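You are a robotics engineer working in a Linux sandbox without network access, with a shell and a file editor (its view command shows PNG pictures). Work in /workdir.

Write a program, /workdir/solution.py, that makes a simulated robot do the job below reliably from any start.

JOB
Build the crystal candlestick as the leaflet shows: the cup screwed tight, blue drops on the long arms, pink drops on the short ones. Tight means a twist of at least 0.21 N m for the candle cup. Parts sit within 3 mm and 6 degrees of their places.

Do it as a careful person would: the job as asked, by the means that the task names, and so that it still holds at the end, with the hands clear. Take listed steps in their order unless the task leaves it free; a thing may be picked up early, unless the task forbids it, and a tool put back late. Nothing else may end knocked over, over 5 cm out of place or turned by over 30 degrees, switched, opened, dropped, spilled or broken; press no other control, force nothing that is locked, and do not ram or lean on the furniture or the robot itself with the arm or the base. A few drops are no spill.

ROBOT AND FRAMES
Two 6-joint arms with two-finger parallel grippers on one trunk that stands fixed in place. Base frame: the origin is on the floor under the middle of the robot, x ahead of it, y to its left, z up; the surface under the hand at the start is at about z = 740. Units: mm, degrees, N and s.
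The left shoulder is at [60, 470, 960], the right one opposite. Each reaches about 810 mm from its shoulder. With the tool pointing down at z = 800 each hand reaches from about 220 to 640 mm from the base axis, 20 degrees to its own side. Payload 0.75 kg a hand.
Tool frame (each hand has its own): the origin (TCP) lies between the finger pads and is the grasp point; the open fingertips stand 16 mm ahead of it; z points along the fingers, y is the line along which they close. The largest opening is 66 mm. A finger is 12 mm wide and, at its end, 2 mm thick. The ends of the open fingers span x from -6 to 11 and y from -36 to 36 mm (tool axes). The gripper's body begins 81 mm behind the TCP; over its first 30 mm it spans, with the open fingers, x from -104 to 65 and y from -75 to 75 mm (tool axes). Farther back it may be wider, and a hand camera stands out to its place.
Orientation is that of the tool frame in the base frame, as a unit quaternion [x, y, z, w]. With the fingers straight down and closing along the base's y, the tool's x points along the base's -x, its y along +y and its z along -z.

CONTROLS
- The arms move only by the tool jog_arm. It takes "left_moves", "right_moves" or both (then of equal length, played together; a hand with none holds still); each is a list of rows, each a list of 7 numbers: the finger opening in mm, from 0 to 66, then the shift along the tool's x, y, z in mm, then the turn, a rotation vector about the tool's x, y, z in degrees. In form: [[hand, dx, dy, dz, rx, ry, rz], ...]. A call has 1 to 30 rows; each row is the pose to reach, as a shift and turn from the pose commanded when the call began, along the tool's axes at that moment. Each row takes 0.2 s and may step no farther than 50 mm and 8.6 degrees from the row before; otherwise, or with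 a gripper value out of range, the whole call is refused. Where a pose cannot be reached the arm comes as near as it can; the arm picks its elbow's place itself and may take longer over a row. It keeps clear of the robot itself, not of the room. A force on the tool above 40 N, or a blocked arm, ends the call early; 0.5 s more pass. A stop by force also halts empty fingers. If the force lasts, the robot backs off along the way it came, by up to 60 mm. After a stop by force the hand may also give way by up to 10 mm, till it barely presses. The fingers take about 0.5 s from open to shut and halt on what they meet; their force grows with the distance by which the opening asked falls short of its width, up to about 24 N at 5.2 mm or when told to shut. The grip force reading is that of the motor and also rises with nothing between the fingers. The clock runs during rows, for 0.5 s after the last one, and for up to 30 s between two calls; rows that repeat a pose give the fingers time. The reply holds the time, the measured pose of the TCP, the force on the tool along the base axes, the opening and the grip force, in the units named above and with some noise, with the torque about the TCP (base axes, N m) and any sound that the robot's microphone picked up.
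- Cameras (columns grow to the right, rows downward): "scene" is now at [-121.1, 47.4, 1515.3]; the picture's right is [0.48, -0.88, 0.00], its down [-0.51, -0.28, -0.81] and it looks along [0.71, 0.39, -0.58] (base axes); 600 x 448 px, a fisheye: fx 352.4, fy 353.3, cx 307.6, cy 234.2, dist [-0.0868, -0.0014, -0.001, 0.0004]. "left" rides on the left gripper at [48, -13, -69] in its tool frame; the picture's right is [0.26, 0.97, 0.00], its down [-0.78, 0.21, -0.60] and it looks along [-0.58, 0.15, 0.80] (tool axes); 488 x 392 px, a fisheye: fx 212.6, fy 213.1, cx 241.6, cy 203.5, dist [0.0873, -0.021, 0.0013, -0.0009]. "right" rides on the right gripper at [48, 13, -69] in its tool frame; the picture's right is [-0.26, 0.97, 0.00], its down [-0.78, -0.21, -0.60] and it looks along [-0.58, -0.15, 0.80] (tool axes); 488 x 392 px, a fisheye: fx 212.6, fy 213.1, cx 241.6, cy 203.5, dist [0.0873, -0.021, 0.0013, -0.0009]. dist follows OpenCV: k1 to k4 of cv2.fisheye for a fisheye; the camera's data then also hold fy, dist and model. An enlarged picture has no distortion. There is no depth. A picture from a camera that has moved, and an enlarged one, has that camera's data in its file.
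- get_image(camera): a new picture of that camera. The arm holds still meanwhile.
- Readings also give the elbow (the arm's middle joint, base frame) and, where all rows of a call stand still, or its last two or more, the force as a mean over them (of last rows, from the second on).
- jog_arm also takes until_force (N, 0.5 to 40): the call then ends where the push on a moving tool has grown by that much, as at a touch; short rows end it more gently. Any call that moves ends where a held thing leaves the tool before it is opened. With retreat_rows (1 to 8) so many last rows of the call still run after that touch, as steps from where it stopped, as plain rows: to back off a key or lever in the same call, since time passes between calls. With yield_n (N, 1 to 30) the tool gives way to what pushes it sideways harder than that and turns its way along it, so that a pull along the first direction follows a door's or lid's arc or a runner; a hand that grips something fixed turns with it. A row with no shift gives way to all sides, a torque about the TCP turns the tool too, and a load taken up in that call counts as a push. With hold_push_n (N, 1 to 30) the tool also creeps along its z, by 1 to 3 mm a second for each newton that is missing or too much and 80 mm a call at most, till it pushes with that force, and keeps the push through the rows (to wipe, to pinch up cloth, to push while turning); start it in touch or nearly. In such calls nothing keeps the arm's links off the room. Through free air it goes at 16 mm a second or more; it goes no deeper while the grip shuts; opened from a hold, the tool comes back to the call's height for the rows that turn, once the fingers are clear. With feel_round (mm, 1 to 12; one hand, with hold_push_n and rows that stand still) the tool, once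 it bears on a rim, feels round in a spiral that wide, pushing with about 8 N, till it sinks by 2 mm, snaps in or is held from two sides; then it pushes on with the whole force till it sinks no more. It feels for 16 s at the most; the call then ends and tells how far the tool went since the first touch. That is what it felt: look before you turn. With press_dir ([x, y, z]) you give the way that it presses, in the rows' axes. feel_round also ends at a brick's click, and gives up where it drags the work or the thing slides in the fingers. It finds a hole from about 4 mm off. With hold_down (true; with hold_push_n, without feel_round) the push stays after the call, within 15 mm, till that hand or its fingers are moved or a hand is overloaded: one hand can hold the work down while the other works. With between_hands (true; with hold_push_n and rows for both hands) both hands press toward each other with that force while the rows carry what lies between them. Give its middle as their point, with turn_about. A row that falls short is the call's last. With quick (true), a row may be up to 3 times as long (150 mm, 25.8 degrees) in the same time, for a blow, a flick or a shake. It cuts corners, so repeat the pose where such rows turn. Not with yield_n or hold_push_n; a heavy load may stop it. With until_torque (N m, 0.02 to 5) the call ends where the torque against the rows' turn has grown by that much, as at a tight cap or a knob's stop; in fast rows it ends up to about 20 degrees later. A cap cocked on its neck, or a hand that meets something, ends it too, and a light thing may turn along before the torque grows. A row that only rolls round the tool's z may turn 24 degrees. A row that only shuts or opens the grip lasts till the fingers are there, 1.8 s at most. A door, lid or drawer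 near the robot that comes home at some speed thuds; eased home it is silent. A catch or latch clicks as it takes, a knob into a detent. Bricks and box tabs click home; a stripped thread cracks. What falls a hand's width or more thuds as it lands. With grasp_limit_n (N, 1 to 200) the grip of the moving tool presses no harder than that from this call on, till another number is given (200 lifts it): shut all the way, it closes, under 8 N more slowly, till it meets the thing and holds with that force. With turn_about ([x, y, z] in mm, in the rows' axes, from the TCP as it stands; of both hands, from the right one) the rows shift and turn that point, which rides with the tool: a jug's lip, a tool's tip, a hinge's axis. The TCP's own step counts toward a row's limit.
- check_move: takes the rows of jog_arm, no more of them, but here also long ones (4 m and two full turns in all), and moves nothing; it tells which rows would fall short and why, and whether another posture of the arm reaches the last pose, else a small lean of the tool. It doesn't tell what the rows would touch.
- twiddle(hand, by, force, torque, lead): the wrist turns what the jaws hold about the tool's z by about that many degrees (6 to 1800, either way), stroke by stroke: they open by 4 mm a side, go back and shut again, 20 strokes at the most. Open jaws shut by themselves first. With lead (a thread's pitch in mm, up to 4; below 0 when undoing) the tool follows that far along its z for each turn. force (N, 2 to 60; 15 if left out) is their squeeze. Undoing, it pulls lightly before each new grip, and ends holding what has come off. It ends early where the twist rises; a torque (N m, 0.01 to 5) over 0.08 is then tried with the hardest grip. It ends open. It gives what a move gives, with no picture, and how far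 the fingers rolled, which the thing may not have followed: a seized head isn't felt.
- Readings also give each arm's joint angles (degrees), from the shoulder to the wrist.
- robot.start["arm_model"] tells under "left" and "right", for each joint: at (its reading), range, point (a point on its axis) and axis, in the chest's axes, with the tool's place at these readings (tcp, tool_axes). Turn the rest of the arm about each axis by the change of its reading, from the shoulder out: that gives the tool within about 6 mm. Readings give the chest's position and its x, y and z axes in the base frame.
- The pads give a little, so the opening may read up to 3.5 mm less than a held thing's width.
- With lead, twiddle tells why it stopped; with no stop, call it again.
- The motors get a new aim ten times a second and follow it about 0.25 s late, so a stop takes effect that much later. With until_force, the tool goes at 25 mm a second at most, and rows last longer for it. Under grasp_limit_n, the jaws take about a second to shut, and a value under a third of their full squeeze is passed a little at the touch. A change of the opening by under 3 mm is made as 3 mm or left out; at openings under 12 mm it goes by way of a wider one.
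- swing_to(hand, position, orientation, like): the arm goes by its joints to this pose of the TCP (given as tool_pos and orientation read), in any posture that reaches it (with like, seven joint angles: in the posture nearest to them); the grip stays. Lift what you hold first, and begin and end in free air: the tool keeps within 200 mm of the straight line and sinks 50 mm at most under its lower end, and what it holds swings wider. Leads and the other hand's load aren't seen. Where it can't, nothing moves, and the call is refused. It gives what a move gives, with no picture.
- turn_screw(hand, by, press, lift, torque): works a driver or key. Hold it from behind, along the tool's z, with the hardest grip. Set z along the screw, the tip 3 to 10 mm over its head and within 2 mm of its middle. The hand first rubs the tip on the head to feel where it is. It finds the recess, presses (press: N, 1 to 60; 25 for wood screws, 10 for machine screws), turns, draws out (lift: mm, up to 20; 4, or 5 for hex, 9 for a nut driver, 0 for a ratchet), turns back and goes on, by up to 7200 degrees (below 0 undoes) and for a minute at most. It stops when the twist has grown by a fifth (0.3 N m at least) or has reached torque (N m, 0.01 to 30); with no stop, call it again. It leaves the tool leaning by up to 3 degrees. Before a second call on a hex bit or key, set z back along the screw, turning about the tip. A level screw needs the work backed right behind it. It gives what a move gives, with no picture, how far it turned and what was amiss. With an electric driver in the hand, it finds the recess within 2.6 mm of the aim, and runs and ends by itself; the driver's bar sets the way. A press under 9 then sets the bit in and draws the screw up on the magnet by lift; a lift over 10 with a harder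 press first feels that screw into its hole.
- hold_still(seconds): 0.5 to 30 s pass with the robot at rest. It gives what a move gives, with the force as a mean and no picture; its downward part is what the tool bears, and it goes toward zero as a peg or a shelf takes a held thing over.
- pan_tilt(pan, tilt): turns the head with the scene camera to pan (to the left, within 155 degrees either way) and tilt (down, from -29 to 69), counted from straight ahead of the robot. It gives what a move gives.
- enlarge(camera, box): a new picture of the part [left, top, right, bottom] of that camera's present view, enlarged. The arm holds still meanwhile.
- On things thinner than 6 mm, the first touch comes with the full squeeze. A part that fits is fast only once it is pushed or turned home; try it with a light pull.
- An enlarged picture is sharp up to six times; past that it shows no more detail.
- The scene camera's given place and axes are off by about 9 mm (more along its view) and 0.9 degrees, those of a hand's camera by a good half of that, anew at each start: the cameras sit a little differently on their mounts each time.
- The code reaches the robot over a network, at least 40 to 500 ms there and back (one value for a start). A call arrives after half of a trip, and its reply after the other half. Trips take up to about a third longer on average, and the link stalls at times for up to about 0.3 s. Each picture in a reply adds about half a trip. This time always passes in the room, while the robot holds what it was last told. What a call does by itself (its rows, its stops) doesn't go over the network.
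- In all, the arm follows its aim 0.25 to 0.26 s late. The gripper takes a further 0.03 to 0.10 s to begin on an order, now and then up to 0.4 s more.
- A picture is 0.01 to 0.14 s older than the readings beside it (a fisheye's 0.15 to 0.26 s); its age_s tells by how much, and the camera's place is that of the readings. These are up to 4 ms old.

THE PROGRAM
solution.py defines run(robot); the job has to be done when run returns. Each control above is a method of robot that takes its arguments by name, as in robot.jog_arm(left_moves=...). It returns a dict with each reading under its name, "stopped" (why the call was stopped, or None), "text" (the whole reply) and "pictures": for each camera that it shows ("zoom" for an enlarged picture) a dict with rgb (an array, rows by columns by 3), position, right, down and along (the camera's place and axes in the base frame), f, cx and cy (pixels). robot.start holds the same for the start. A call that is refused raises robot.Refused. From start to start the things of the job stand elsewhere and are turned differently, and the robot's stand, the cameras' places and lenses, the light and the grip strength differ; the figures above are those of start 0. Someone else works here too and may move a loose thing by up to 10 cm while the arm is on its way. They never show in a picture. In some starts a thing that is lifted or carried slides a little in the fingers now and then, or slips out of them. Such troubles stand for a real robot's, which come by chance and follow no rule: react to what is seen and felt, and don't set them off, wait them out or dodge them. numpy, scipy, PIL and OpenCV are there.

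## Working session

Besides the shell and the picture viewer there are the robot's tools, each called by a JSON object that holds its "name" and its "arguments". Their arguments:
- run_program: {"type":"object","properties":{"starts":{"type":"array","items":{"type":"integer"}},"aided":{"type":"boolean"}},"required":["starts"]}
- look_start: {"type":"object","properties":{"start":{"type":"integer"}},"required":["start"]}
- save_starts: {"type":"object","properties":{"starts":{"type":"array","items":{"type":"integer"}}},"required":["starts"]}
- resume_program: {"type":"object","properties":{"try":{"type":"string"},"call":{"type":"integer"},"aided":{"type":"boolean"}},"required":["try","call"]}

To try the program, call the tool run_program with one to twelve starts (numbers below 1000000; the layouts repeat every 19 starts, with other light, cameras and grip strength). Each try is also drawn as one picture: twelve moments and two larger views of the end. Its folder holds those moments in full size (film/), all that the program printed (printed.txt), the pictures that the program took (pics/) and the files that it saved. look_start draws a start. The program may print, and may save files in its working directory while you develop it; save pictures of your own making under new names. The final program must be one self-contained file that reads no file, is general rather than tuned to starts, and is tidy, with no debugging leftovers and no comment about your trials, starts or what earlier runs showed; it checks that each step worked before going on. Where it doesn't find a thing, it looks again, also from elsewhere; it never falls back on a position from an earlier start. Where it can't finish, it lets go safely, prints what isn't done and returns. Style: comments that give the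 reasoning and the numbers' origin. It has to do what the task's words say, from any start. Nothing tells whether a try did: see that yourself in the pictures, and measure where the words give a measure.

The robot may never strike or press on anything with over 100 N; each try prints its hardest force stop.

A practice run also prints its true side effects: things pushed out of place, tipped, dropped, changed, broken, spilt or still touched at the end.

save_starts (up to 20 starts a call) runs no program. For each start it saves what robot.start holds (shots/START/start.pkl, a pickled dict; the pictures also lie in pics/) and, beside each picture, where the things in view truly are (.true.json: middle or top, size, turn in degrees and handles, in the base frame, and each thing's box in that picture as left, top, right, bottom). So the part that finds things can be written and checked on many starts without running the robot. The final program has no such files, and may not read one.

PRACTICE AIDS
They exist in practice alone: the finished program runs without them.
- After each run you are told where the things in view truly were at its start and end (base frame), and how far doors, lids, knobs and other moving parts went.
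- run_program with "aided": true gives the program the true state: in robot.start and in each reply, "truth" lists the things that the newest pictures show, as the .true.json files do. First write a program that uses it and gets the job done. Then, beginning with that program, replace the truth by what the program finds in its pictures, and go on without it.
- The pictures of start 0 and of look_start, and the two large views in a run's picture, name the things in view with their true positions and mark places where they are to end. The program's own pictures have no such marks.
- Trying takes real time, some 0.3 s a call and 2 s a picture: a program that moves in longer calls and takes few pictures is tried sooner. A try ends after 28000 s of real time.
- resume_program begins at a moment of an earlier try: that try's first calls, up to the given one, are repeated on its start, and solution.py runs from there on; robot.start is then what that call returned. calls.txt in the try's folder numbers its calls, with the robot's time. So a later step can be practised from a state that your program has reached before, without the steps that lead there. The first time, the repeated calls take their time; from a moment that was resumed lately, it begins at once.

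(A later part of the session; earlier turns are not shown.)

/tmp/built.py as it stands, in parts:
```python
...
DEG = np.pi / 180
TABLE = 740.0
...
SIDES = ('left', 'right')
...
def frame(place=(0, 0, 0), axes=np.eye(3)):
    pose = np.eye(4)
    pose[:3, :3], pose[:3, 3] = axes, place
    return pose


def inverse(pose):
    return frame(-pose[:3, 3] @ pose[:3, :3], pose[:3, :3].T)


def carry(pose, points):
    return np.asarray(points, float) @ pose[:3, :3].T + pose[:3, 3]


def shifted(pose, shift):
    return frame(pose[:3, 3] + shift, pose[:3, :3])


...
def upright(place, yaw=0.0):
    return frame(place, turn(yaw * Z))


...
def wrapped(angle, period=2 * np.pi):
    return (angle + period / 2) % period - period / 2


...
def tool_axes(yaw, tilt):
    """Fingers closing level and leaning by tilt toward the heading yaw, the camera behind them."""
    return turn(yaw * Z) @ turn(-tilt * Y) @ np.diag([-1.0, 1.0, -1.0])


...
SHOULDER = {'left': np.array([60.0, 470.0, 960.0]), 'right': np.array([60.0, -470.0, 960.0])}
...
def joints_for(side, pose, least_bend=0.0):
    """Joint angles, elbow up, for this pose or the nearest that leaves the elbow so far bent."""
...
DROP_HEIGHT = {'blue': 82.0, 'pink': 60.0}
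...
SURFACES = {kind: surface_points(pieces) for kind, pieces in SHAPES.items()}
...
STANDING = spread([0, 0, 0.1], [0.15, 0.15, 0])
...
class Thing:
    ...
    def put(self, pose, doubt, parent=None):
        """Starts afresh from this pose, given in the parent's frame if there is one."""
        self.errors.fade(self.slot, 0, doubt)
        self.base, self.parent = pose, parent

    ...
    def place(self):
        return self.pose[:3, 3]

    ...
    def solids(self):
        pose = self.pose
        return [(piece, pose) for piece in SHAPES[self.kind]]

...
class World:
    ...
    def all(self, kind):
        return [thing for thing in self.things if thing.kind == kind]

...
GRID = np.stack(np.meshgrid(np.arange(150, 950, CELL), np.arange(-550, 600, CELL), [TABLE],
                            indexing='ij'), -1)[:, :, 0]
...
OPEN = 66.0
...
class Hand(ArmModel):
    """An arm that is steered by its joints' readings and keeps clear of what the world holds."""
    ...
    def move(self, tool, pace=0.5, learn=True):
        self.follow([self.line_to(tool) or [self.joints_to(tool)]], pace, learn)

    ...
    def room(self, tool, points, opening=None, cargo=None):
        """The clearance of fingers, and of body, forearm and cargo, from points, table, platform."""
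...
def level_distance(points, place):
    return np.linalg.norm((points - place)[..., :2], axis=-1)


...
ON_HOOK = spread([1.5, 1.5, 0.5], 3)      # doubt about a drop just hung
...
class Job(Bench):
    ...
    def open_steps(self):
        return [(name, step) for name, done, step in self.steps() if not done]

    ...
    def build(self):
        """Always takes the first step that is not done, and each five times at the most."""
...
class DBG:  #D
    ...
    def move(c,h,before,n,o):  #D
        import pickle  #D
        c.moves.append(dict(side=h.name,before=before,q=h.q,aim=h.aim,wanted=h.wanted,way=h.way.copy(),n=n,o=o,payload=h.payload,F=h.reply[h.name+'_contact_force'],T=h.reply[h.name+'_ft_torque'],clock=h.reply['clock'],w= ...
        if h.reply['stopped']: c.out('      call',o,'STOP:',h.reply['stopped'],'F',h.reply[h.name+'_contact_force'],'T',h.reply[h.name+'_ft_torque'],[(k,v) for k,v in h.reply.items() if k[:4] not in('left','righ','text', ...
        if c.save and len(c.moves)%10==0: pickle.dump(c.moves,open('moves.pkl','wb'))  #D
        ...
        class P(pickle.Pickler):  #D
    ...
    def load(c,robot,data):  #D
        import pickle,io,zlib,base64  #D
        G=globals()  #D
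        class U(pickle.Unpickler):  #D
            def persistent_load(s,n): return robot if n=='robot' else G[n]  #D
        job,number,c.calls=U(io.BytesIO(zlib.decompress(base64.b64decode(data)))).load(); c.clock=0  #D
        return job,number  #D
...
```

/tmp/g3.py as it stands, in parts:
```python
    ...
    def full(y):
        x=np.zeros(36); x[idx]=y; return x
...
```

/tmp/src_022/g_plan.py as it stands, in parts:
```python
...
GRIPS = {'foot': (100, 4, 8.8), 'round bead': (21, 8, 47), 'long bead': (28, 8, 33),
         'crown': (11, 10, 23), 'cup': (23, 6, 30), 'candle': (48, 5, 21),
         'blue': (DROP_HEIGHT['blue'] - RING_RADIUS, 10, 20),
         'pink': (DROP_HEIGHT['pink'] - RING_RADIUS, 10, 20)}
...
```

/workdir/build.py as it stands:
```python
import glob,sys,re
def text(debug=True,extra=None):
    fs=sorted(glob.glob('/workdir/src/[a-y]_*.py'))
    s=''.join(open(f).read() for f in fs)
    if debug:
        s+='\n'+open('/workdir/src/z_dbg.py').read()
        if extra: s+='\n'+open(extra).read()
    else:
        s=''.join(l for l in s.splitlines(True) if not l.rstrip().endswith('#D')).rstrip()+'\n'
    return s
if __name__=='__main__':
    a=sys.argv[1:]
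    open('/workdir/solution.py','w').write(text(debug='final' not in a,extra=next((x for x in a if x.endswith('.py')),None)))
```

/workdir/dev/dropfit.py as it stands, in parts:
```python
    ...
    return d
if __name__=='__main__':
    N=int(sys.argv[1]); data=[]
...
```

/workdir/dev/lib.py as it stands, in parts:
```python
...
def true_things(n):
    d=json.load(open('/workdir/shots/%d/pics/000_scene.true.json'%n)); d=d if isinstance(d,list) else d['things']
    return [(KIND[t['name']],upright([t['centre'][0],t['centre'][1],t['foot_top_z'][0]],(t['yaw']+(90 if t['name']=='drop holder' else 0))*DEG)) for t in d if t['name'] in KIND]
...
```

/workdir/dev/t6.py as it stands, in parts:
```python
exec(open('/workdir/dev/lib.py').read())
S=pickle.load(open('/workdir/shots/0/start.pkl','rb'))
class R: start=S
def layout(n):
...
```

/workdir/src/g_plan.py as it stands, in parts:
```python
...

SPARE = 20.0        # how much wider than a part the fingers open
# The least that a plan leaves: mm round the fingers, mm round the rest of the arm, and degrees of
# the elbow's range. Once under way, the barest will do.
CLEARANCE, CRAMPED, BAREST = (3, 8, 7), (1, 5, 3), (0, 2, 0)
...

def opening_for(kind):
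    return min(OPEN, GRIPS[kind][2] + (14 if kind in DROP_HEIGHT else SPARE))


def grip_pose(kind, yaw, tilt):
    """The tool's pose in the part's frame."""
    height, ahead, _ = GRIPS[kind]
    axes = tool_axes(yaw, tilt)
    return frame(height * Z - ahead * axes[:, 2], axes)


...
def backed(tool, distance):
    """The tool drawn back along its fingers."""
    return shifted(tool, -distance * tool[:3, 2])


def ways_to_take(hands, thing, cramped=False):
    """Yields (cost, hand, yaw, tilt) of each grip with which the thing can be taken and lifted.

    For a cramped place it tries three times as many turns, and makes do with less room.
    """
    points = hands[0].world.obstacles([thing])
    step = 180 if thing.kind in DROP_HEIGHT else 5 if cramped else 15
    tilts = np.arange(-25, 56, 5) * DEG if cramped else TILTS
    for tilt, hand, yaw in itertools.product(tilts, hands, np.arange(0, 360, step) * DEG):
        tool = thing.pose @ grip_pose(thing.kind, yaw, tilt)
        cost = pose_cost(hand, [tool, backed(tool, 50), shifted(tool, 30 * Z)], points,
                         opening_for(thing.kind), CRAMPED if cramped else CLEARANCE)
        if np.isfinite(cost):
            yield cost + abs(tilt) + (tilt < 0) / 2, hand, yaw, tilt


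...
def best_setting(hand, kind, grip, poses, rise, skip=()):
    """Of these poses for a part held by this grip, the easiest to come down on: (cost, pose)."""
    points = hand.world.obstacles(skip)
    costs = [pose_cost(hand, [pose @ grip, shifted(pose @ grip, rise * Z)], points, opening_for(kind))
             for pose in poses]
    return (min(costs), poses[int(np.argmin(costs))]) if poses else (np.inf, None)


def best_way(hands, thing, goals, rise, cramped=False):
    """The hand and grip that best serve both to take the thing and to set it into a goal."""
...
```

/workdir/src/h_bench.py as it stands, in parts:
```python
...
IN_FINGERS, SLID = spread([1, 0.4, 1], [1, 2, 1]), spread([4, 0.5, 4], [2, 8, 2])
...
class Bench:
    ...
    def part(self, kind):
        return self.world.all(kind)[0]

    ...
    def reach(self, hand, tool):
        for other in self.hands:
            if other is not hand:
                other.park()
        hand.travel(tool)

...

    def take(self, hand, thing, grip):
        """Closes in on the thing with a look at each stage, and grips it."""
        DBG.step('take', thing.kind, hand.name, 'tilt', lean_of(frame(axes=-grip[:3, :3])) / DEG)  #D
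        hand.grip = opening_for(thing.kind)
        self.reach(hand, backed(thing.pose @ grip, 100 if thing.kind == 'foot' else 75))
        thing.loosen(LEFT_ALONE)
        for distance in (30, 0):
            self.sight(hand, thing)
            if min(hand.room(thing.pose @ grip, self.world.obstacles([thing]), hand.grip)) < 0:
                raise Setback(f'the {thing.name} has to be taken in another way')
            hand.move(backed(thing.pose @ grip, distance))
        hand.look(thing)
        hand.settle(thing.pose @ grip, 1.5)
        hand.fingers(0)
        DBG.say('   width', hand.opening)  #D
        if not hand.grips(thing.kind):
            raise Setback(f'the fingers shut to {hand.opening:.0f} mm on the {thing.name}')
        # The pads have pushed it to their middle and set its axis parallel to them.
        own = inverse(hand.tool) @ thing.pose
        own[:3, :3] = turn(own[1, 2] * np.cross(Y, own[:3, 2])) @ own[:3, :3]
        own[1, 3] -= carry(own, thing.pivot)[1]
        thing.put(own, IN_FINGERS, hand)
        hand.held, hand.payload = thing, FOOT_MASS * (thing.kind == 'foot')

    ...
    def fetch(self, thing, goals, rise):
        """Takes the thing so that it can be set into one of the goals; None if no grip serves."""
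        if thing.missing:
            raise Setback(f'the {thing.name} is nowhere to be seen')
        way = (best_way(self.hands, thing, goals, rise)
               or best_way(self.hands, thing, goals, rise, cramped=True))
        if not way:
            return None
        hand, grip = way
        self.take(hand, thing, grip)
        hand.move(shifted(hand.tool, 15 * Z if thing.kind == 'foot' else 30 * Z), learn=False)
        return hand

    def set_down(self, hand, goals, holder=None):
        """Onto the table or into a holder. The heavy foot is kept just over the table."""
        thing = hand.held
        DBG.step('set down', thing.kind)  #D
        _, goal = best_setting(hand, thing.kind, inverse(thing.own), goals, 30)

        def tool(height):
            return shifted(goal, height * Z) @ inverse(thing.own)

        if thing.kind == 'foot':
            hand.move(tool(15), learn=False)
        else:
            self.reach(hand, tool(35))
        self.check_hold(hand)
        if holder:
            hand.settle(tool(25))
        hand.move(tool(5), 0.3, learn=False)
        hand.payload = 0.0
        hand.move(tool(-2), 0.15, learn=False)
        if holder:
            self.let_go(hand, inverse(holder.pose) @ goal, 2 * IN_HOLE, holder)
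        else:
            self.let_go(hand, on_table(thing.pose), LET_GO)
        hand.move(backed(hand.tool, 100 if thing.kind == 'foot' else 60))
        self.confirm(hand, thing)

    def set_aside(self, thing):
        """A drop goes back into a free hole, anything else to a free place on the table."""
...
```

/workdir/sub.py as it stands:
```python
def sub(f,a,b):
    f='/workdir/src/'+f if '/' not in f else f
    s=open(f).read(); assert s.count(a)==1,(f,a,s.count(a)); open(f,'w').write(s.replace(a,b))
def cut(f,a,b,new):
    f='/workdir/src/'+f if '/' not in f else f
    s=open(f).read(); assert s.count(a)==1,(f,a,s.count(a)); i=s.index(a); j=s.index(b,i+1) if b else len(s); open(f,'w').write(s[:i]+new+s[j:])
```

View /tmp/a.png

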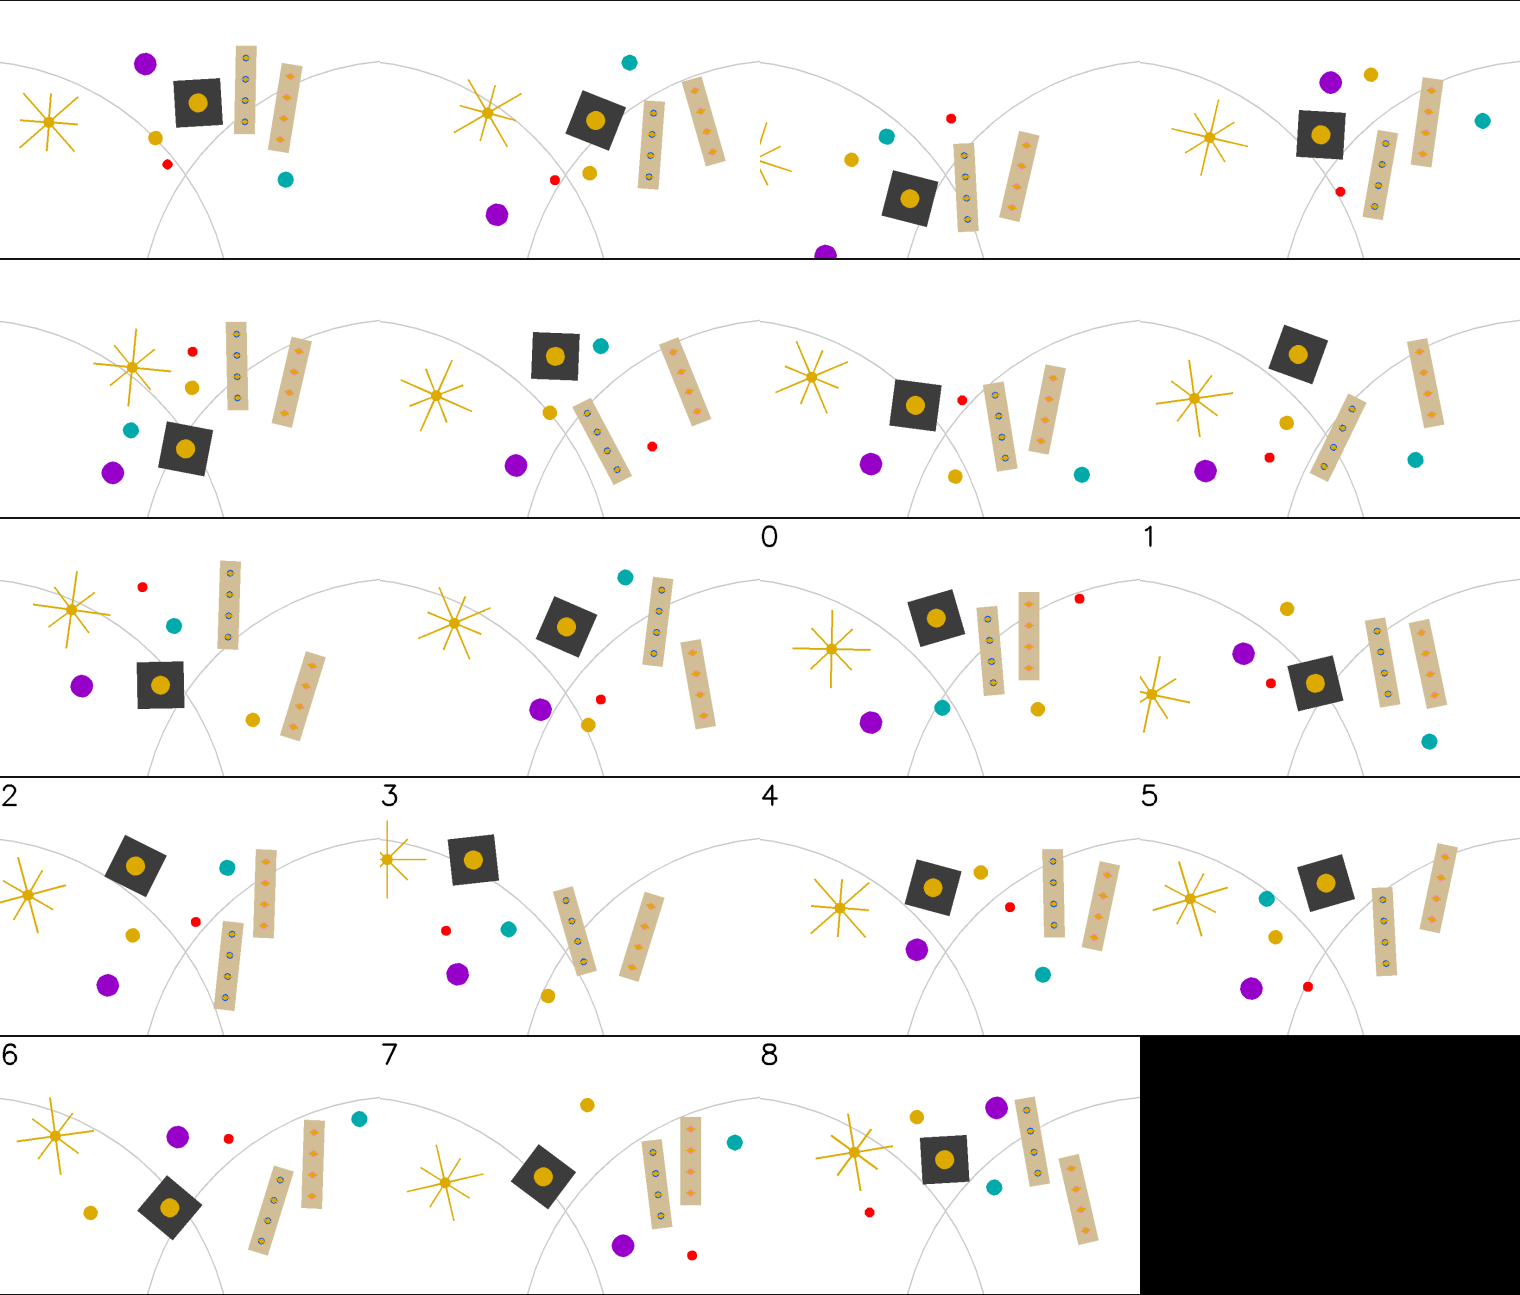

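```bash
cd /workdir && cat > /tmp/t.py <<'E'
import sys; sys.argv=['x']; __name__='x'
exec(open('/workdir/dev/t6.py').read())
from collections import defaultdict
D=defaultdict(list); G=[]
for n in range(19):
    W,H,table=layout(n); T=[t for t in W.things if not t.parent]
    for t in T: D[t.kind].append(np.r_[t.place[:2],wrapped(t.yaw,np.pi)/DEG, min(level_distance(t.place,s) for s in SHOULDER.values())])
    g=[]
    for a,b in itertools.combinations(T,2):
        A=carry(a.pose,SURFACES[a.kind]);B=carry(b.pose,SURFACES[b.kind])
        g.append((np.linalg.norm(A[:,None,:2]-B[None,:,:2],axis=2).min().round(),a.kind,b.kind))
    print(n,sorted(g)[:2])
for k,v in D.items(): print(k,np.min(v,0).round(),np.max(v,0).round())
E
python3 /tmp/t.py | sed 's/np.float64//g'
```

```text
0 [((26.0), 'foot', 'blue holder'), ((34.0), 'blue holder', 'pink holder')]
1 [((38.0), 'foot', 'blue holder'), ((45.0), 'foot', 'cup')]
2 [((38.0), 'foot', 'blue holder'), ((44.0), 'candle', 'blue holder')]
3 [((37.0), 'blue holder', 'pink holder'), ((39.0), 'foot', 'round bead')]
4 [((36.0), 'long bead', 'crown'), ((41.0), 'crown', 'cup')]
5 [((30.0), 'foot', 'long bead'), ((34.0), 'cup', 'blue holder')]
6 [((30.0), 'blue holder', 'pink holder'), ((38.0), 'foot', 'candle')]
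7 [((51.0), 'round bead', 'crown'), ((54.0), 'long bead', 'pink holder')]
8 [((50.0), 'cup', 'pink holder'), ((61.0), 'foot', 'long bead')]
9 [((32.0), 'blue holder', 'pink holder'), ((35.0), 'cup', 'candle')]
10 [((30.0), 'foot', 'blue holder'), ((33.0), 'blue holder', 'pink holder')]
11 [((33.0), 'foot', 'candle'), ((49.0), 'blue holder', 'pink holder')]
12 [((22.0), 'blue holder', 'pink holder'), ((44.0), 'long bead', 'pink holder')]
13 [((49.0), 'blue holder', 'pink holder'), ((51.0), 'foot', 'crown')]
14 [((25.0), 'foot', 'cup'), ((41.0), 'blue holder', 'pink holder')]
15 [((38.0), 'foot', 'blue holder'), ((52.0), 'long bead', 'cup')]
16 [((20.0), 'blue holder', 'pink holder'), ((58.0), 'long bead', 'pink holder')]
17 [((23.0), 'blue holder', 'pink holder'), ((48.0), 'round bead', 'blue holder')]
18 [((16.0), 'round bead', 'blue holder'), ((28.0), 'blue holder', 'pink holder')]
foot [331. -65. -87. 477.] [581. 199.  87. 665.]
round bead [ 207. -124.  -89.  257.] [622. 259.  88. 695.]
long bead [ 277. -375.  -90.  293.] [632. 127.  89. 666.]
crown [379. 115. -90. 333.] [582. 412.  89. 586.]
cup [ 287. -199.  -78.  395.] [611. 205.  89. 695.]
candle [ 286. -289.  -89.  300.] [611. 258.  87. 676.]
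blue holder [ 352. -233.  -26.  431.] [572. -20.  28. 635.]
pink holder [ 375. -335.  -17.  383.] [ 527. -159.   22.  539.]
```

```bash
cd /workdir && cat > /tmp/e.py <<'E'
from sub import *
cut('g_plan.py',"SPARE = 20.0","# The least","")
cut('g_plan.py',"def opening_for","def grip_pose",'''def opening_for(kind, cramped=False):
    return min(OPEN, GRIPS[kind][2] + (9 if cramped else 14 if kind in DROP_HEIGHT else 20))


''')
sub('g_plan.py',"opening_for(thing.kind), CRAMPED if cramped else CLEARANCE)","opening_for(thing.kind, cramped), CRAMPED if cramped else CLEARANCE)")
sub('g_plan.py',"it tries three times as many turns, and makes do with less room.","it tries more turns and tilts, opens less and makes do with less room.")
cut('h_bench.py',"        way = (best_way(self.hands","    def set_down",'''        for cramped in (False, True):
            way = best_way(self.hands, thing, goals, rise, cramped)
            if way:
                hand, grip = way
                self.take(hand, thing, grip, cramped)
                hand.move(shifted(hand.tool, (15 if thing.kind == 'foot' else 30) * Z), learn=False)
                return hand
        return None

''')
sub('h_bench.py',"def take(self, hand, thing, grip):","def take(self, hand, thing, grip, cramped=False):")
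sub('h_bench.py',"        hand.grip = opening_for(thing.kind)\n        self.reach(hand, backed(thing.pose","        hand.grip = opening_for(thing.kind, cramped)\n        self.reach(hand, backed(thing.pose")
E
python3 /tmp/e.py && cat > dev/t7.py <<'E'
# random layouts through the planner only
import sys; A=sys.argv[1:]
exec(open('/workdir/dev/lib.py').read())
S=pickle.load(open('/workdir/shots/0/start.pkl','rb'))
class R:
    start=S
    class Refused(Exception): pass
RANGE={'blue holder':((350,575),(-235,-20),28),'pink holder':((375,530),(-335,-160),22),'foot':((330,585),(-65,200),180),'crown':((375,585),(115,415),180)}
LOG=[]
class Sim(Job):
    def take(s,hand,thing,grip,cramped=False):
        if cramped: LOG.append('cramped '+thing.kind)
        thing.put(inverse(grip),IN_FINGERS,hand); hand.held=thing; hand.q=hand.wanted=joints_for(hand.name,frame([400,0,900],tool_axes(0,0)))
    def set_down(s,hand,goals,holder=None):
        t=hand.held; _,g=best_setting(hand,t.kind,inverse(t.own),goals,30); t.put(g,STANDING); hand.held=None; LOG.append('down '+t.kind[:5])
    def aim_at_stem(s,*a): pass
    def lower(s,*a): return True
    def let_go(s,hand,pose,doubt,parent=None): t,hand.held=hand.held,None; t.put(pose,doubt,parent)
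    def sight_candlestick(s,*a,**k): pass
    def confirm(s,*a): pass
    def screw_cup(s): s.tightened=.3
    def turn_candlestick(s,a): f=s.part('foot'); f.put(upright(f.place,f.yaw-a),STANDING); LOG.append('t%d'%round(a/DEG))
    def thread(s,*a): pass
    def release_drop(s,hand,seat): s.let_go(hand,seat,ON_HOOK,s.part('crown'))
    def centre_drop(s,*a): pass
    def check_drops(s): s.drops_checked=True
    def recover(s):
        for h in s.hands:
            if h.held: s.set_aside(h.held)
    def overview(s):
        for h in s.hands: h.parked=True
    def attempt(s,name,action):
        try: action()
        except Setback as e: LOG.append('SETBACK %s: %s'%(name,e)); return False
        return True
Hand.move=lambda *a,**k:None
DBG.say=DBG.step=DBG.mark=DBG.final=classmethod(lambda *a:None)
def layout(seed):
    J=Sim(R); W=J.world; g=np.random.default_rng(seed); done=[]
    if seed<19:
        TT=true_things(seed)
        for k,T in TT:
            if k=='holder': c=min((t for t in TT if t[0] in DROP_HEIGHT),key=lambda t:np.linalg.norm(t[1][:2,3]-T[:2,3]))[0]; W.all(c+' holder')[0].put(T,STANDING)
            elif k not in DROP_HEIGHT: W.all(k)[0].put(T,STANDING)
    else:
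      dx=g.uniform(-25,10)
      for k in ['blue holder','pink holder','foot','crown','round bead','long bead','cup','candle']:
        xs,ys,a=RANGE.get(k,((270,622),(-340,260),180)); t=J.part(k)
        while True:
            t.put(upright([g.uniform(*xs)+dx,g.uniform(*ys),TABLE],g.uniform(-a,a)*DEG),STANDING); P=carry(t.pose,SURFACES[k])[:,:2]
            if min(level_distance(t.place,s) for s in SHOULDER.values())<(696 if k not in RANGE else 666 if k=='foot' else 636) and all(np.linalg.norm(P[:,None]-Q[None],axis=2).min()>20 for Q in done): done.append(P); break
    back=max(max(t.place[0] for t in W.things)+45,640); x,y=GRID[...,0],GRID[...,1]; J.table=(x>back-440)&(x>220)&(x<back)&(y>-400)&(y<480)
    slope=(x>=back)&(x<back+170)&(abs(y)<440); W.clutter=(GRID+(10+1.6*(x-back))[...,None]*Z)[::3,::4][slope[::3,::4]]
    return J
def draw(W,n):
    im=np.full((560,900,3),255,np.uint8); P=lambda p:np.c_[450-p[:,1],760-p[:,0]].round().astype(np.int32)
    for s in SIDES: cv2.circle(im,tuple(int(v) for v in P(SHOULDER[s][None])[0]),570,(200,200,200),2)
    C={'gold':(0,170,220),'dark':(60,60,60),'purple':(200,0,150),'teal':(170,170,0),'blue':(255,80,0),'pink':(180,130,255),'red':(0,0,255),'wood':(150,190,210)}
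    for t in W.things:
        for pc,pose in t.solids(): cv2.fillConvexPoly(im,cv2.convexHull(P(carry(pose,pc.corners))),C[pc.colour])
    cv2.putText(im,str(n),(10,60),0,2,(0,0,0),4); cv2.rectangle(im,(0,0),(899,559),(0,0,0),2); return im
if __name__=='__main__':
  import io,contextlib
  for n in eval(A[0]):
    J=layout(n); LOG.clear(); t0=time.time()
    with contextlib.redirect_stdout(io.StringIO()): J.build()
    L=[l for i,l in enumerate(LOG) if l not in LOG[:i] or l[0]=='t']
    print(n,'FAIL' if J.open_steps() else 'ok',J.site[:2],'|'.join(L),'%.0fs'%(time.time()-t0),flush=True)
E
export OMP_NUM_THREADS=1 OPENBLAS_NUM_THREADS=1; (timeout 560 python3 dev/t7.py "range(100,200)" > /tmp/o1.txt 2>&1 &) ; timeout 560 python3 dev/t7.py "range(200,300)" > /tmp/o2.txt 2>&1; cat /tmp/o1.txt /tmp/o2.txt | awk '{print $2}' | sort | uniq -c; grep -h "FAIL\|Error" /tmp/o1.txt /tmp/o2.txt | cut -c1-230; head -5 /tmp/o1.txt
```

```text
     73 ok
100 ok [315.  65.] down cup|down foot|t60|t90|t90|t60|t90|t75 18s
101 ok [370. 115.] down foot|t120|t60|t90|t60|t90 12s
102 ok [305. 125.] down foot|t180|t75|t75|t90|t90 10s
103 ok [320.  65.] down foot|t60|t90|t60|t90|t90 16s
104 ok [320.  65.] down foot|t75|t90|t60|t90|t90 16s
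```

```bash
cd /workdir && grep -h "cramped\|SETB" /tmp/o1.txt /tmp/o2.txt | cut -c1-250; export OMP_NUM_THREADS=1; (python3 dev/t7.py "[9,18]" &) ; python3 build.py; sleep 45
```

```text
129 ok [305. 125.] down candl|down foot|cramped round bead|t105|t90|t60|t90|t90 17s
223 ok [405. 110.] down foot|cramped cup|t120|t180|t135|t90 11s
9 ok [320. 125.] down round|down foot|cramped long bead|t45|t90|t90|t60|t90|t90 15s
18 ok [305.  20.] down foot|cramped round bead|t75|t105|t120 11s
```

{"name": "run_program", "arguments": {"starts": [18,10,12,13,14,15,0,4], "aided": true}}

```text
start 18: the program ran to its end; ended at 1414 s after 735 calls; force stops 0; side effects: none; picture: runs/028_start18/film.png
truly, at the start (base frame, mm): candlestick foot middle [493.0, 2.0, 817.0], turned -87.0 degrees; round stem bead middle [605.0, -110.0, 761.0], turned 88.0 degrees; long stem bead middle [433.0, -105.0, 768.0], turned 133.0 degrees; hook crown middle [509.0, 197.0, 748.0], turned -81.0 degrees; candle middle [379.0, 164.0, 775.0], turned 98.0 degrees; long prism drop middle [464.0, -199.0, 789.0], turned 10.0 degrees; long prism drop middle [510.0, -191.0, 789.0], turned 10.0 degrees; long prism drop middle [555.0, -184.0, 789.0], turned 10.0 degrees; long prism drop middle [600.0, -176.0, 789.0], turned 10.0 degrees; short prism drop middle [340.0, -302.0, 778.0], turned 13.0 degrees; short prism drop middle [385.0, -292.0, 778.0], turned 13.0 degrees; short prism drop middle [430.0, -282.0, 778.0], turned 13.0 degrees; short prism drop middle [475.0, -271.0, 778.0], turned 13.0 degrees; candle cup middle [585.0, 62.0, 755.0], turned 152.0 degrees; drop holder middle [407.0, -287.0, 753.0], turned -77.0 degrees; drop holder middle [532.0, -187.0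, 753.0], turned -80.0 degrees
truly, at the end (base frame, mm): candlestick foot middle [315.0, 21.0, 817.0], turned -79.0 degrees; round stem bead middle [315.0, 21.0, 793.0], turned -126.0 degrees; long stem bead middle [316.0, 21.0, 842.0], turned -177.0 degrees; hook crown middle [315.0, 21.0, 878.0], turned -80.0 degrees; candle middle [315.0, 21.0, 934.0], turned 71.0 degrees; long prism drop middle [329.0, -53.0, 834.0], turned 101.0 degrees; long prism drop middle [389.0, 35.0, 834.0], turned -170.0 degrees; long prism drop middle [301.0, 95.0, 834.0], turned -80.0 degrees; long prism drop middle [240.0, 7.0, 834.0], turned 10.0 degrees; short prism drop middle [271.0, 51.0, 845.0], turned -35.0 degrees; short prism drop middle [345.0, 65.0, 845.0], turned -125.0 degrees; short prism drop middle [286.0, -23.0, 845.0], turned 56.0 degrees; short prism drop middle [360.0, -9.0, 845.0], turned 146.0 degrees; candle cup middle [315.0, 21.0, 901.0], turned 139.0 degrees; drop holder middle [407.0, -287.0, 753.0], turned -77.0 degrees
The candlestick is built; the cup took 0.28 N m.

start 10: the program ran to its end; ended at 1149 s after 757 calls; force stops 0; side effects: none; picture: runs/028_start10/film.png
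truly, at the start (base frame, mm): candlestick foot middle [544.0, 20.0, 817.0], turned -164.0 degrees; round stem bead middle [318.0, 161.0, 761.0], turned -98.0 degrees; long stem bead middle [350.0, 7.0, 768.0], turned -18.0 degrees; hook crown middle [477.0, 246.0, 748.0], turned 89.0 degrees; candle middle [586.0, -289.0, 775.0], turned -93.0 degrees; long prism drop middle [404.0, -104.0, 789.0], turned 5.0 degrees; long prism drop middle [450.0, -100.0, 789.0], turned 5.0 degrees; long prism drop middle [496.0, -95.0, 789.0], turned 5.0 degrees; long prism drop middle [541.0, -91.0, 789.0], turned 5.0 degrees; short prism drop middle [436.0, -180.0, 778.0], turned 0.0 degrees; short prism drop middle [482.0, -180.0, 778.0], turned 0.0 degrees; short prism drop middle [528.0, -181.0, 778.0], turned 0.0 degrees; short prism drop middle [574.0, -181.0, 778.0], turned 0.0 degrees; candle cup middle [347.0, -199.0, 755.0], turned 46.0 degrees; drop holder middle [505.0, -180.0, 753.0], turned -90.0 degrees; drop holder middle [473.0, -97.0, 753.0], turned -85.0 degrees
truly, at the end (base frame, mm): candlestick foot middle [347.0, 118.0, 817.0], turned 10.0 degrees; round stem bead middle [347.0, 118.0, 793.0], turned -76.0 degrees; long stem bead middle [347.0, 118.0, 842.0], turned -148.0 degrees; hook crown middle [347.0, 118.0, 878.0], turned -80.0 degrees; candle middle [347.0, 118.0, 934.0], turned -93.0 degrees; long prism drop middle [333.0, 191.0, 834.0], turned -81.0 degrees; long prism drop middle [274.0, 104.0, 834.0], turned 10.0 degrees; long prism drop middle [361.0, 45.0, 834.0], turned 100.0 degrees; short prism drop middle [391.0, 88.0, 845.0], turned 144.0 degrees; short prism drop middle [378.0, 163.0, 845.0], turned -125.0 degrees; short prism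 drop middle [302.0, 148.0, 845.0], turned -35.0 degrees; short prism drop middle [317.0, 72.0, 845.0], turned 55.0 degrees; candle cup middle [347.0, 118.0, 901.0], turned -161.0 degrees
The candlestick is built; the cup took 0.28 N m.

start 12: the program ran to its end; ended at 1184 s after 807 calls; force stops 0; side effects: none; picture: runs/028_start12/film.png
truly, at the start (base frame, mm): candlestick foot middle [568.0, 108.0, 817.0], turned 63.0 degrees; round stem bead middle [310.0, 168.0, 761.0], turned -154.0 degrees; long stem bead middle [564.0, -90.0, 768.0], turned -115.0 degrees; hook crown middle [505.0, 340.0, 748.0], turned -165.0 degrees; candle middle [447.0, -22.0, 775.0], turned -93.0 degrees; long prism drop middle [283.0, -86.0, 789.0], turned -6.0 degrees; long prism drop middle [329.0, -91.0, 789.0], turned -6.0 degrees; long prism drop middle [375.0, -95.0, 789.0], turned -6.0 degrees; long prism drop middle [420.0, -100.0, 789.0], turned -6.0 degrees; short prism drop middle [439.0, -169.0, 778.0], turned -2.0 degrees; short prism drop middle [485.0, -170.0, 778.0], turned -2.0 degrees; short prism drop middle [531.0, -171.0, 778.0], turned -2.0 degrees; short prism drop middle [577.0, -172.0, 778.0], turned -2.0 degrees; candle cup middle [418.0, 114.0, 755.0], turned 124.0 degrees; drop holder middle [352.0, -93.0, 753.0], turned -96.0 degrees; drop holder middle [508.0, -171.0, 753.0], turned -92.0 degrees
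truly, at the end (base frame, mm): candlestick foot middle [318.0, 108.0, 817.0], turned -28.0 degrees; round stem bead middle [318.0, 108.0, 793.0], turned -102.0 degrees; long stem bead middle [317.0, 107.0, 842.0], turned -128.0 degrees; hook crown middle [318.0, 108.0, 878.0], turned 62.0 degrees; candle middle [318.0, 108.0, 934.0], turned -110.0 degrees; long prism drop middle [250.0, 142.0, 834.0], turned -28.0 degrees; long prism drop middle [385.0, 73.0, 834.0], turned 152.0 degrees; long prism drop middle [283.0, 39.0, 834.0], turned 62.0 degrees; long prism drop middle [352.0, 175.0, 834.0], turned -118.0 degrees; short prism drop middle [301.0, 159.0, 845.0], turned -73.0 degrees; short prism drop middle [266.0, 91.0, 845.0], turned 17.0 degrees; short prism drop middle [335.0, 57.0, 845.0], turned 107.0 degrees; candle cup middle [318.0, 108.0, 901.0], turned 54.0 degrees
The candlestick is built; the cup took 0.28 N m.

start 13: the program ran to its end; ended at 396 s after 250 calls; force stops 0; side effects: none; picture: runs/028_start13/film.png
truly, at the start (base frame, mm): candlestick foot middle [581.0, 199.0, 817.0], turned -84.0 degrees; round stem bead middle [334.0, 233.0, 761.0], turned 8.0 degrees; long stem bead middle [431.0, 123.0, 768.0], turned 53.0 degrees; hook crown middle [582.0, 385.0, 748.0], turned -90.0 degrees; candle middle [428.0, 258.0, 775.0], turned 46.0 degrees; long prism drop middle [361.0, -38.0, 789.0], turned 16.0 degrees; long prism drop middle [405.0, -26.0, 789.0], turned 16.0 degrees; long prism drop middle [450.0, -13.0, 789.0], turned 16.0 degrees; long prism drop middle [494.0, -1.0, 789.0], turned 16.0 degrees; short prism drop middle [349.0, -144.0, 778.0], turned -17.0 degrees; short prism drop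 middle [393.0, -157.0, 778.0], turned -17.0 degrees; short prism drop middle [437.0, -171.0, 778.0], turned -17.0 degrees; short prism drop middle [481.0, -184.0, 778.0], turned -17.0 degrees; candle cup middle [287.0, 38.0, 755.0], turned -36.0 degrees; drop holder middle [415.0, -164.0, 753.0], turned -107.0 degrees; drop holder middle [427.0, -20.0, 753.0], turned -74.0 degrees
truly, at the end (base frame, mm): candlestick foot middle [312.0, 111.0, 817.0], turned -121.0 degrees; round stem bead middle [313.0, 111.0, 793.0], turned -34.0 degrees; long stem bead middle [313.0, 112.0, 842.0], turned 37.0 degrees; hook crown middle [582.0, 385.0, 748.0], turned -90.0 degrees; candle middle [428.0, 258.0, 775.0], turned 46.0 degrees; long prism drop middle [361.0, -38.0, 789.0], turned 16.0 degrees; long prism drop middle [405.0, -26.0, 789.0], turned 16.0 degrees; long prism drop middle [450.0, -13.0, 789.0], turned 16.0 degrees; long prism drop middle [494.0, -1.0, 789.0], turned 16.0 degrees; short prism drop middle [349.0, -144.0, 778.0], turned -17.0 degrees; short prism drop middle [393.0, -157.0, 778.0], turned -17.0 degrees; short prism drop middle [437.0, -171.0, 778.0], turned -17.0 degrees; short prism drop middle [481.0, -184.0, 778.0], turned -17.0 degrees; candle cup middle [271.0, -73.0, 755.0], turned -117.0 degrees
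Could not stand the foot within reach: the fingers shut to 0 mm on the foot.
Could not put on the crown: the fingers shut to 0 mm on the crown.
Could not put on the crown: the fingers shut to 0 mm on the crown.
Could not put on the crown: the fingers shut to 0 mm on the crown.
Could not put on the crown: the fingers shut to 0 mm on the crown.
Could not put on the crown: the fingers shut to 0 mm on the crown.
Not done: put on the crown, put on the cup, screw the cup tight, hang blue drop 1, hang blue drop 2, hang blue drop 3, hang blue drop 4, hang pink drop 1, hang pink drop 2, hang pink drop 3, hang pink drop 4, look the drops over, put in the candle

start 14: the program ran to its end; ended at 1135 s after 717 calls; force stops 0; side effects: none; picture: runs/028_start14/film.png
truly, at the start (base frame, mm): candlestick foot middle [521.0, 27.0, 817.0], turned 165.0 degrees; round stem bead middle [387.0, 62.0, 761.0], turned -169.0 degrees; long stem bead middle [333.0, -210.0, 768.0], turned 74.0 degrees; hook crown middle [477.0, 228.0, 748.0], turned 41.0 degrees; candle middle [479.0, -139.0, 775.0], turned 174.0 degrees; long prism drop middle [440.0, -235.0, 789.0], turned 1.0 degrees; long prism drop middle [486.0, -234.0, 789.0], turned 1.0 degrees; long prism drop middle [532.0, -233.0, 789.0], turned 1.0 degrees; long prism drop middle [578.0, -232.0, 789.0], turned 1.0 degrees; short prism drop middle [413.0, -320.0, 778.0], turned -12.0 degrees; short prism drop middle [458.0, -330.0, 778.0], turned -12.0 degrees; short prism drop middle [503.0, -339.0, 778.0], turned -12.0 degrees; short prism drop middle [548.0, -349.0, 778.0], turned -12.0 degrees; candle cup middle [554.0, -76.0, 755.0], turned -151.0 degrees; drop holder middle [481.0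, -335.0, 753.0], turned -102.0 degrees; drop holder middle [509.0, -233.0, 753.0], turned -89.0 degrees
truly, at the end (base frame, mm): candlestick foot middle [312.0, 65.0, 817.0], turned 150.0 degrees; round stem bead middle [312.0, 65.0, 793.0], turned -157.0 degrees; long stem bead middle [312.0, 65.0, 842.0], turned 172.0 degrees; hook crown middle [312.0, 65.0, 878.0], turned 60.0 degrees; candle middle [312.0, 64.0, 934.0], turned -167.0 degrees; long prism drop middle [276.0, 0.0, 834.0], turned 60.0 degrees; long prism drop middle [378.0, 28.0, 834.0], turned 150.0 degrees; long prism drop middle [349.0, 131.0, 834.0], turned -121.0 degrees; long prism drop middle [246.0, 103.0, 834.0], turned -30.0 degrees; short prism drop middle [297.0, 117.0, 845.0], turned -75.0 degrees; short prism drop middle [363.0, 80.0, 845.0], turned -165.0 degrees; short prism drop middle [260.0, 50.0, 845.0], turned 15.0 degrees; short prism drop middle [327.0, 12.0, 845.0], turned 105.0 degrees; candle cup middle [312.0, 65.0, 901.0], turned -112.0 degrees; drop holder middle [478.0, -336.0, 753.0], turned -102.0 degrees; drop holder middle [507.0, -234.0, 753.0], turned -89.0 degrees
The candlestick is built; the cup took 0.27 N m.

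start 15: the program ran to its end; ended at 1170 s after 750 calls; force stops 0; side effects: none; picture: runs/028_start15/film.png
truly, at the start (base frame, mm): candlestick foot middle [531.0, -1.0, 817.0], turned -164.0 degrees; round stem bead middle [303.0, 160.0, 761.0], turned -24.0 degrees; long stem bead middle [497.0, 127.0, 768.0], turned 73.0 degrees; hook crown middle [497.0, 292.0, 748.0], turned -163.0 degrees; candle middle [307.0, 38.0, 775.0], turned -40.0 degrees; long prism drop middle [357.0, -131.0, 789.0], turned 3.0 degrees; long prism drop middle [403.0, -128.0, 789.0], turned 3.0 degrees; long prism drop middle [449.0, -125.0, 789.0], turned 3.0 degrees; long prism drop middle [495.0, -123.0, 789.0], turned 3.0 degrees; short prism drop middle [453.0, -230.0, 778.0], turned -12.0 degrees; short prism drop middle [497.0, -239.0, 778.0], turned -12.0 degrees; short prism drop middle [542.0, -249.0, 778.0], turned -12.0 degrees; short prism drop middle [587.0, -259.0, 778.0], turned -12.0 degrees; candle cup middle [414.0, 108.0, 755.0], turned -117.0 degrees; drop holder middle [426.0, -127.0, 753.0], turned -87.0 degrees; drop holder middle [520.0, -244.0, 753.0], turned -102.0 degrees
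truly, at the end (base frame, mm): candlestick foot middle [354.0, 52.0, 817.0], turned 157.0 degrees; round stem bead middle [354.0, 52.0, 793.0], turned 3.0 degrees; long stem bead middle [354.0, 52.0, 842.0], turned -6.0 degrees; hook crown middle [354.0, 52.0, 878.0], turned 66.0 degrees; candle middle [354.0, 52.0, 934.0], turned -54.0 degrees; long prism drop middle [284.0, 81.0, 834.0], turned -24.0 degrees; long prism drop middle [325.0, -17.0, 834.0], turned 66.0 degrees; long prism drop middle [426.0, 21.0, 834.0], turned 156.0 degrees; long prism drop middle [384.0, 123.0, 834.0], turned -114.0 degrees; short prism drop middle [404.0, 72.0, 845.0], turned -159.0 degrees; short prism drop middle [333.0, 103.0, 845.0], turned -69.0 degrees; short prism drop middle [303.0, 31.0, 845.0], turned 21.0 degrees; short prism drop middle [375.0, 1.0, 845.0], turned 110.0 degrees; candle cup middle [354.0, 52.0, 901.0], turned 146.0 degrees; drop holder middle [520.0, -244.0, 753.0], turned -102.0 degrees
The candlestick is built; the cup took 0.28 N m.

start 0: the program ran to its end; ended at 1217 s after 808 calls; force stops 0; side effects: none; picture: runs/028_start0/film.png
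truly, at the start (base frame, mm): candlestick foot middle [538.0, -27.0, 817.0], turned 3.0 degrees; round stem bead middle [622.0, 87.0, 761.0], turned 54.0 degrees; long stem bead middle [372.0, -216.0, 768.0], turned 149.0 degrees; hook crown middle [496.0, 295.0, 748.0], turned 131.0 degrees; candle middle [405.0, 39.0, 775.0], turned 180.0 degrees; long prism drop middle [497.0, -128.0, 789.0], turned -1.0 degrees; long prism drop middle [543.0, -128.0, 789.0], turned -1.0 degrees; long prism drop middle [589.0, -129.0, 789.0], turned -1.0 degrees; long prism drop middle [635.0, -130.0, 789.0], turned -1.0 degrees; short prism drop middle [458.0, -205.0, 778.0], turned -9.0 degrees; short prism drop middle [504.0, -212.0, 778.0], turned -9.0 degrees; short prism drop middle [549.0, -219.0, 778.0], turned -9.0 degrees; short prism drop middle [595.0, -226.0, 778.0], turned -9.0 degrees; candle cup middle [462.0, 65.0, 755.0], turned -160.0 degrees; drop holder middle [527.0, -215.0, 753.0], turned -99.0 degrees; drop holder middle [566.0, -129.0, 753.0], turned -91.0 degrees
truly, at the end (base frame, mm): candlestick foot middle [370.0, 68.0, 817.0], turned -39.0 degrees; round stem bead middle [369.0, 68.0, 793.0], turned 14.0 degrees; long stem bead middle [370.0, 68.0, 842.0], turned 162.0 degrees; hook crown middle [370.0, 68.0, 878.0], turned 50.0 degrees; candle middle [369.0, 68.0, 934.0], turned 156.0 degrees; long prism drop middle [311.0, 116.0, 834.0], turned -40.0 degrees; long prism drop middle [322.0, 9.0, 834.0], turned 50.0 degrees; long prism drop middle [430.0, 19.0, 834.0], turned 140.0 degrees; long prism drop middle [419.0, 128.0, 834.0], turned -130.0 degrees; short prism drop middle [422.0, 74.0, 845.0], turned -174.0 degrees; short prism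 drop middle [364.0, 122.0, 845.0], turned -86.0 degrees; short prism drop middle [315.0, 62.0, 845.0], turned 5.0 degrees; short prism drop middle [376.0, 13.0, 845.0], turned 95.0 degrees; candle cup middle [370.0, 68.0, 901.0], turned -121.0 degrees
Could not put on the crown: the left arm was stopped: stopped in row 8 (left hand): the held thing left the tool; the commanded pose is now the measured one.
The candlestick is built; the cup took 0.27 N m.

start 4: the program ran to its end; ended at 1527 s after 811 calls; force stops 0; side effects: none; picture: runs/028_start4/film.png
truly, at the start (base frame, mm): candlestick foot middle [350.0, 0.0, 817.0], turned 79.0 degrees; round stem bead middle [298.0, 157.0, 761.0], turned -14.0 degrees; long stem bead middle [390.0, 118.0, 768.0], turned 117.0 degrees; hook crown middle [526.0, 115.0, 748.0], turned -96.0 degrees; candle middle [560.0, -15.0, 775.0], turned 91.0 degrees; long prism drop middle [460.0, -112.0, 789.0], turned 1.0 degrees; long prism drop middle [506.0, -111.0, 789.0], turned 1.0 degrees; long prism drop middle [552.0, -110.0, 789.0], turned 1.0 degrees; short prism drop middle [427.0, -213.0, 778.0], turned -13.0 degrees; short prism drop middle [472.0, -223.0, 778.0], turned -13.0 degrees; short prism drop middle [516.0, -234.0, 778.0], turned -13.0 degrees; short prism drop middle [561.0, -245.0, 778.0], turned -13.0 degrees; candle cup middle [482.0, -14.0, 755.0], turned 64.0 degrees; drop holder middle [494.0, -229.0, 753.0], turned -103.0 degrees; drop holder middle [529.0, -111.0, 753.0], turned -89.0 degrees; sample sign middle [650.0, 268.0, 757.0], turned -84.0 degrees
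truly, at the end (base frame, mm): candlestick foot middle [301.0, 40.0, 817.0], turned 101.0 degrees; round stem bead middle [301.0, 40.0, 793.0], turned 67.0 degrees; long stem bead middle [301.0, 40.0, 842.0], turned 126.0 degrees; hook crown middle [300.0, 40.0, 878.0], turned -80.0 degrees; candle middle [300.0, 40.0, 934.0], turned 111.0 degrees; long prism drop middle [315.0, -34.0, 834.0], turned 100.0 degrees; long prism drop middle [374.0, 55.0, 834.0], turned -170.0 degrees; long prism drop middle [286.0, 115.0, 834.0], turned -80.0 degrees; long prism drop middle [226.0, 26.0, 834.0], turned 10.0 degrees; short prism drop middle [255.0, 70.0, 845.0], turned -34.0 degrees; short prism drop middle [330.0, 86.0, 845.0], turned -125.0 degrees; short prism drop middle [270.0, -5.0, 845.0], turned 55.0 degrees; short prism drop middle [346.0, 11.0, 845.0], turned 145.0 degrees; candle cup middle [301.0, 40.0, 901.0], turned 92.0 degrees; drop holder middle [494.0, -229.0, 753.0], turned -103.0 degrees
The candlestick is built; the cup took 0.31 N m.
```

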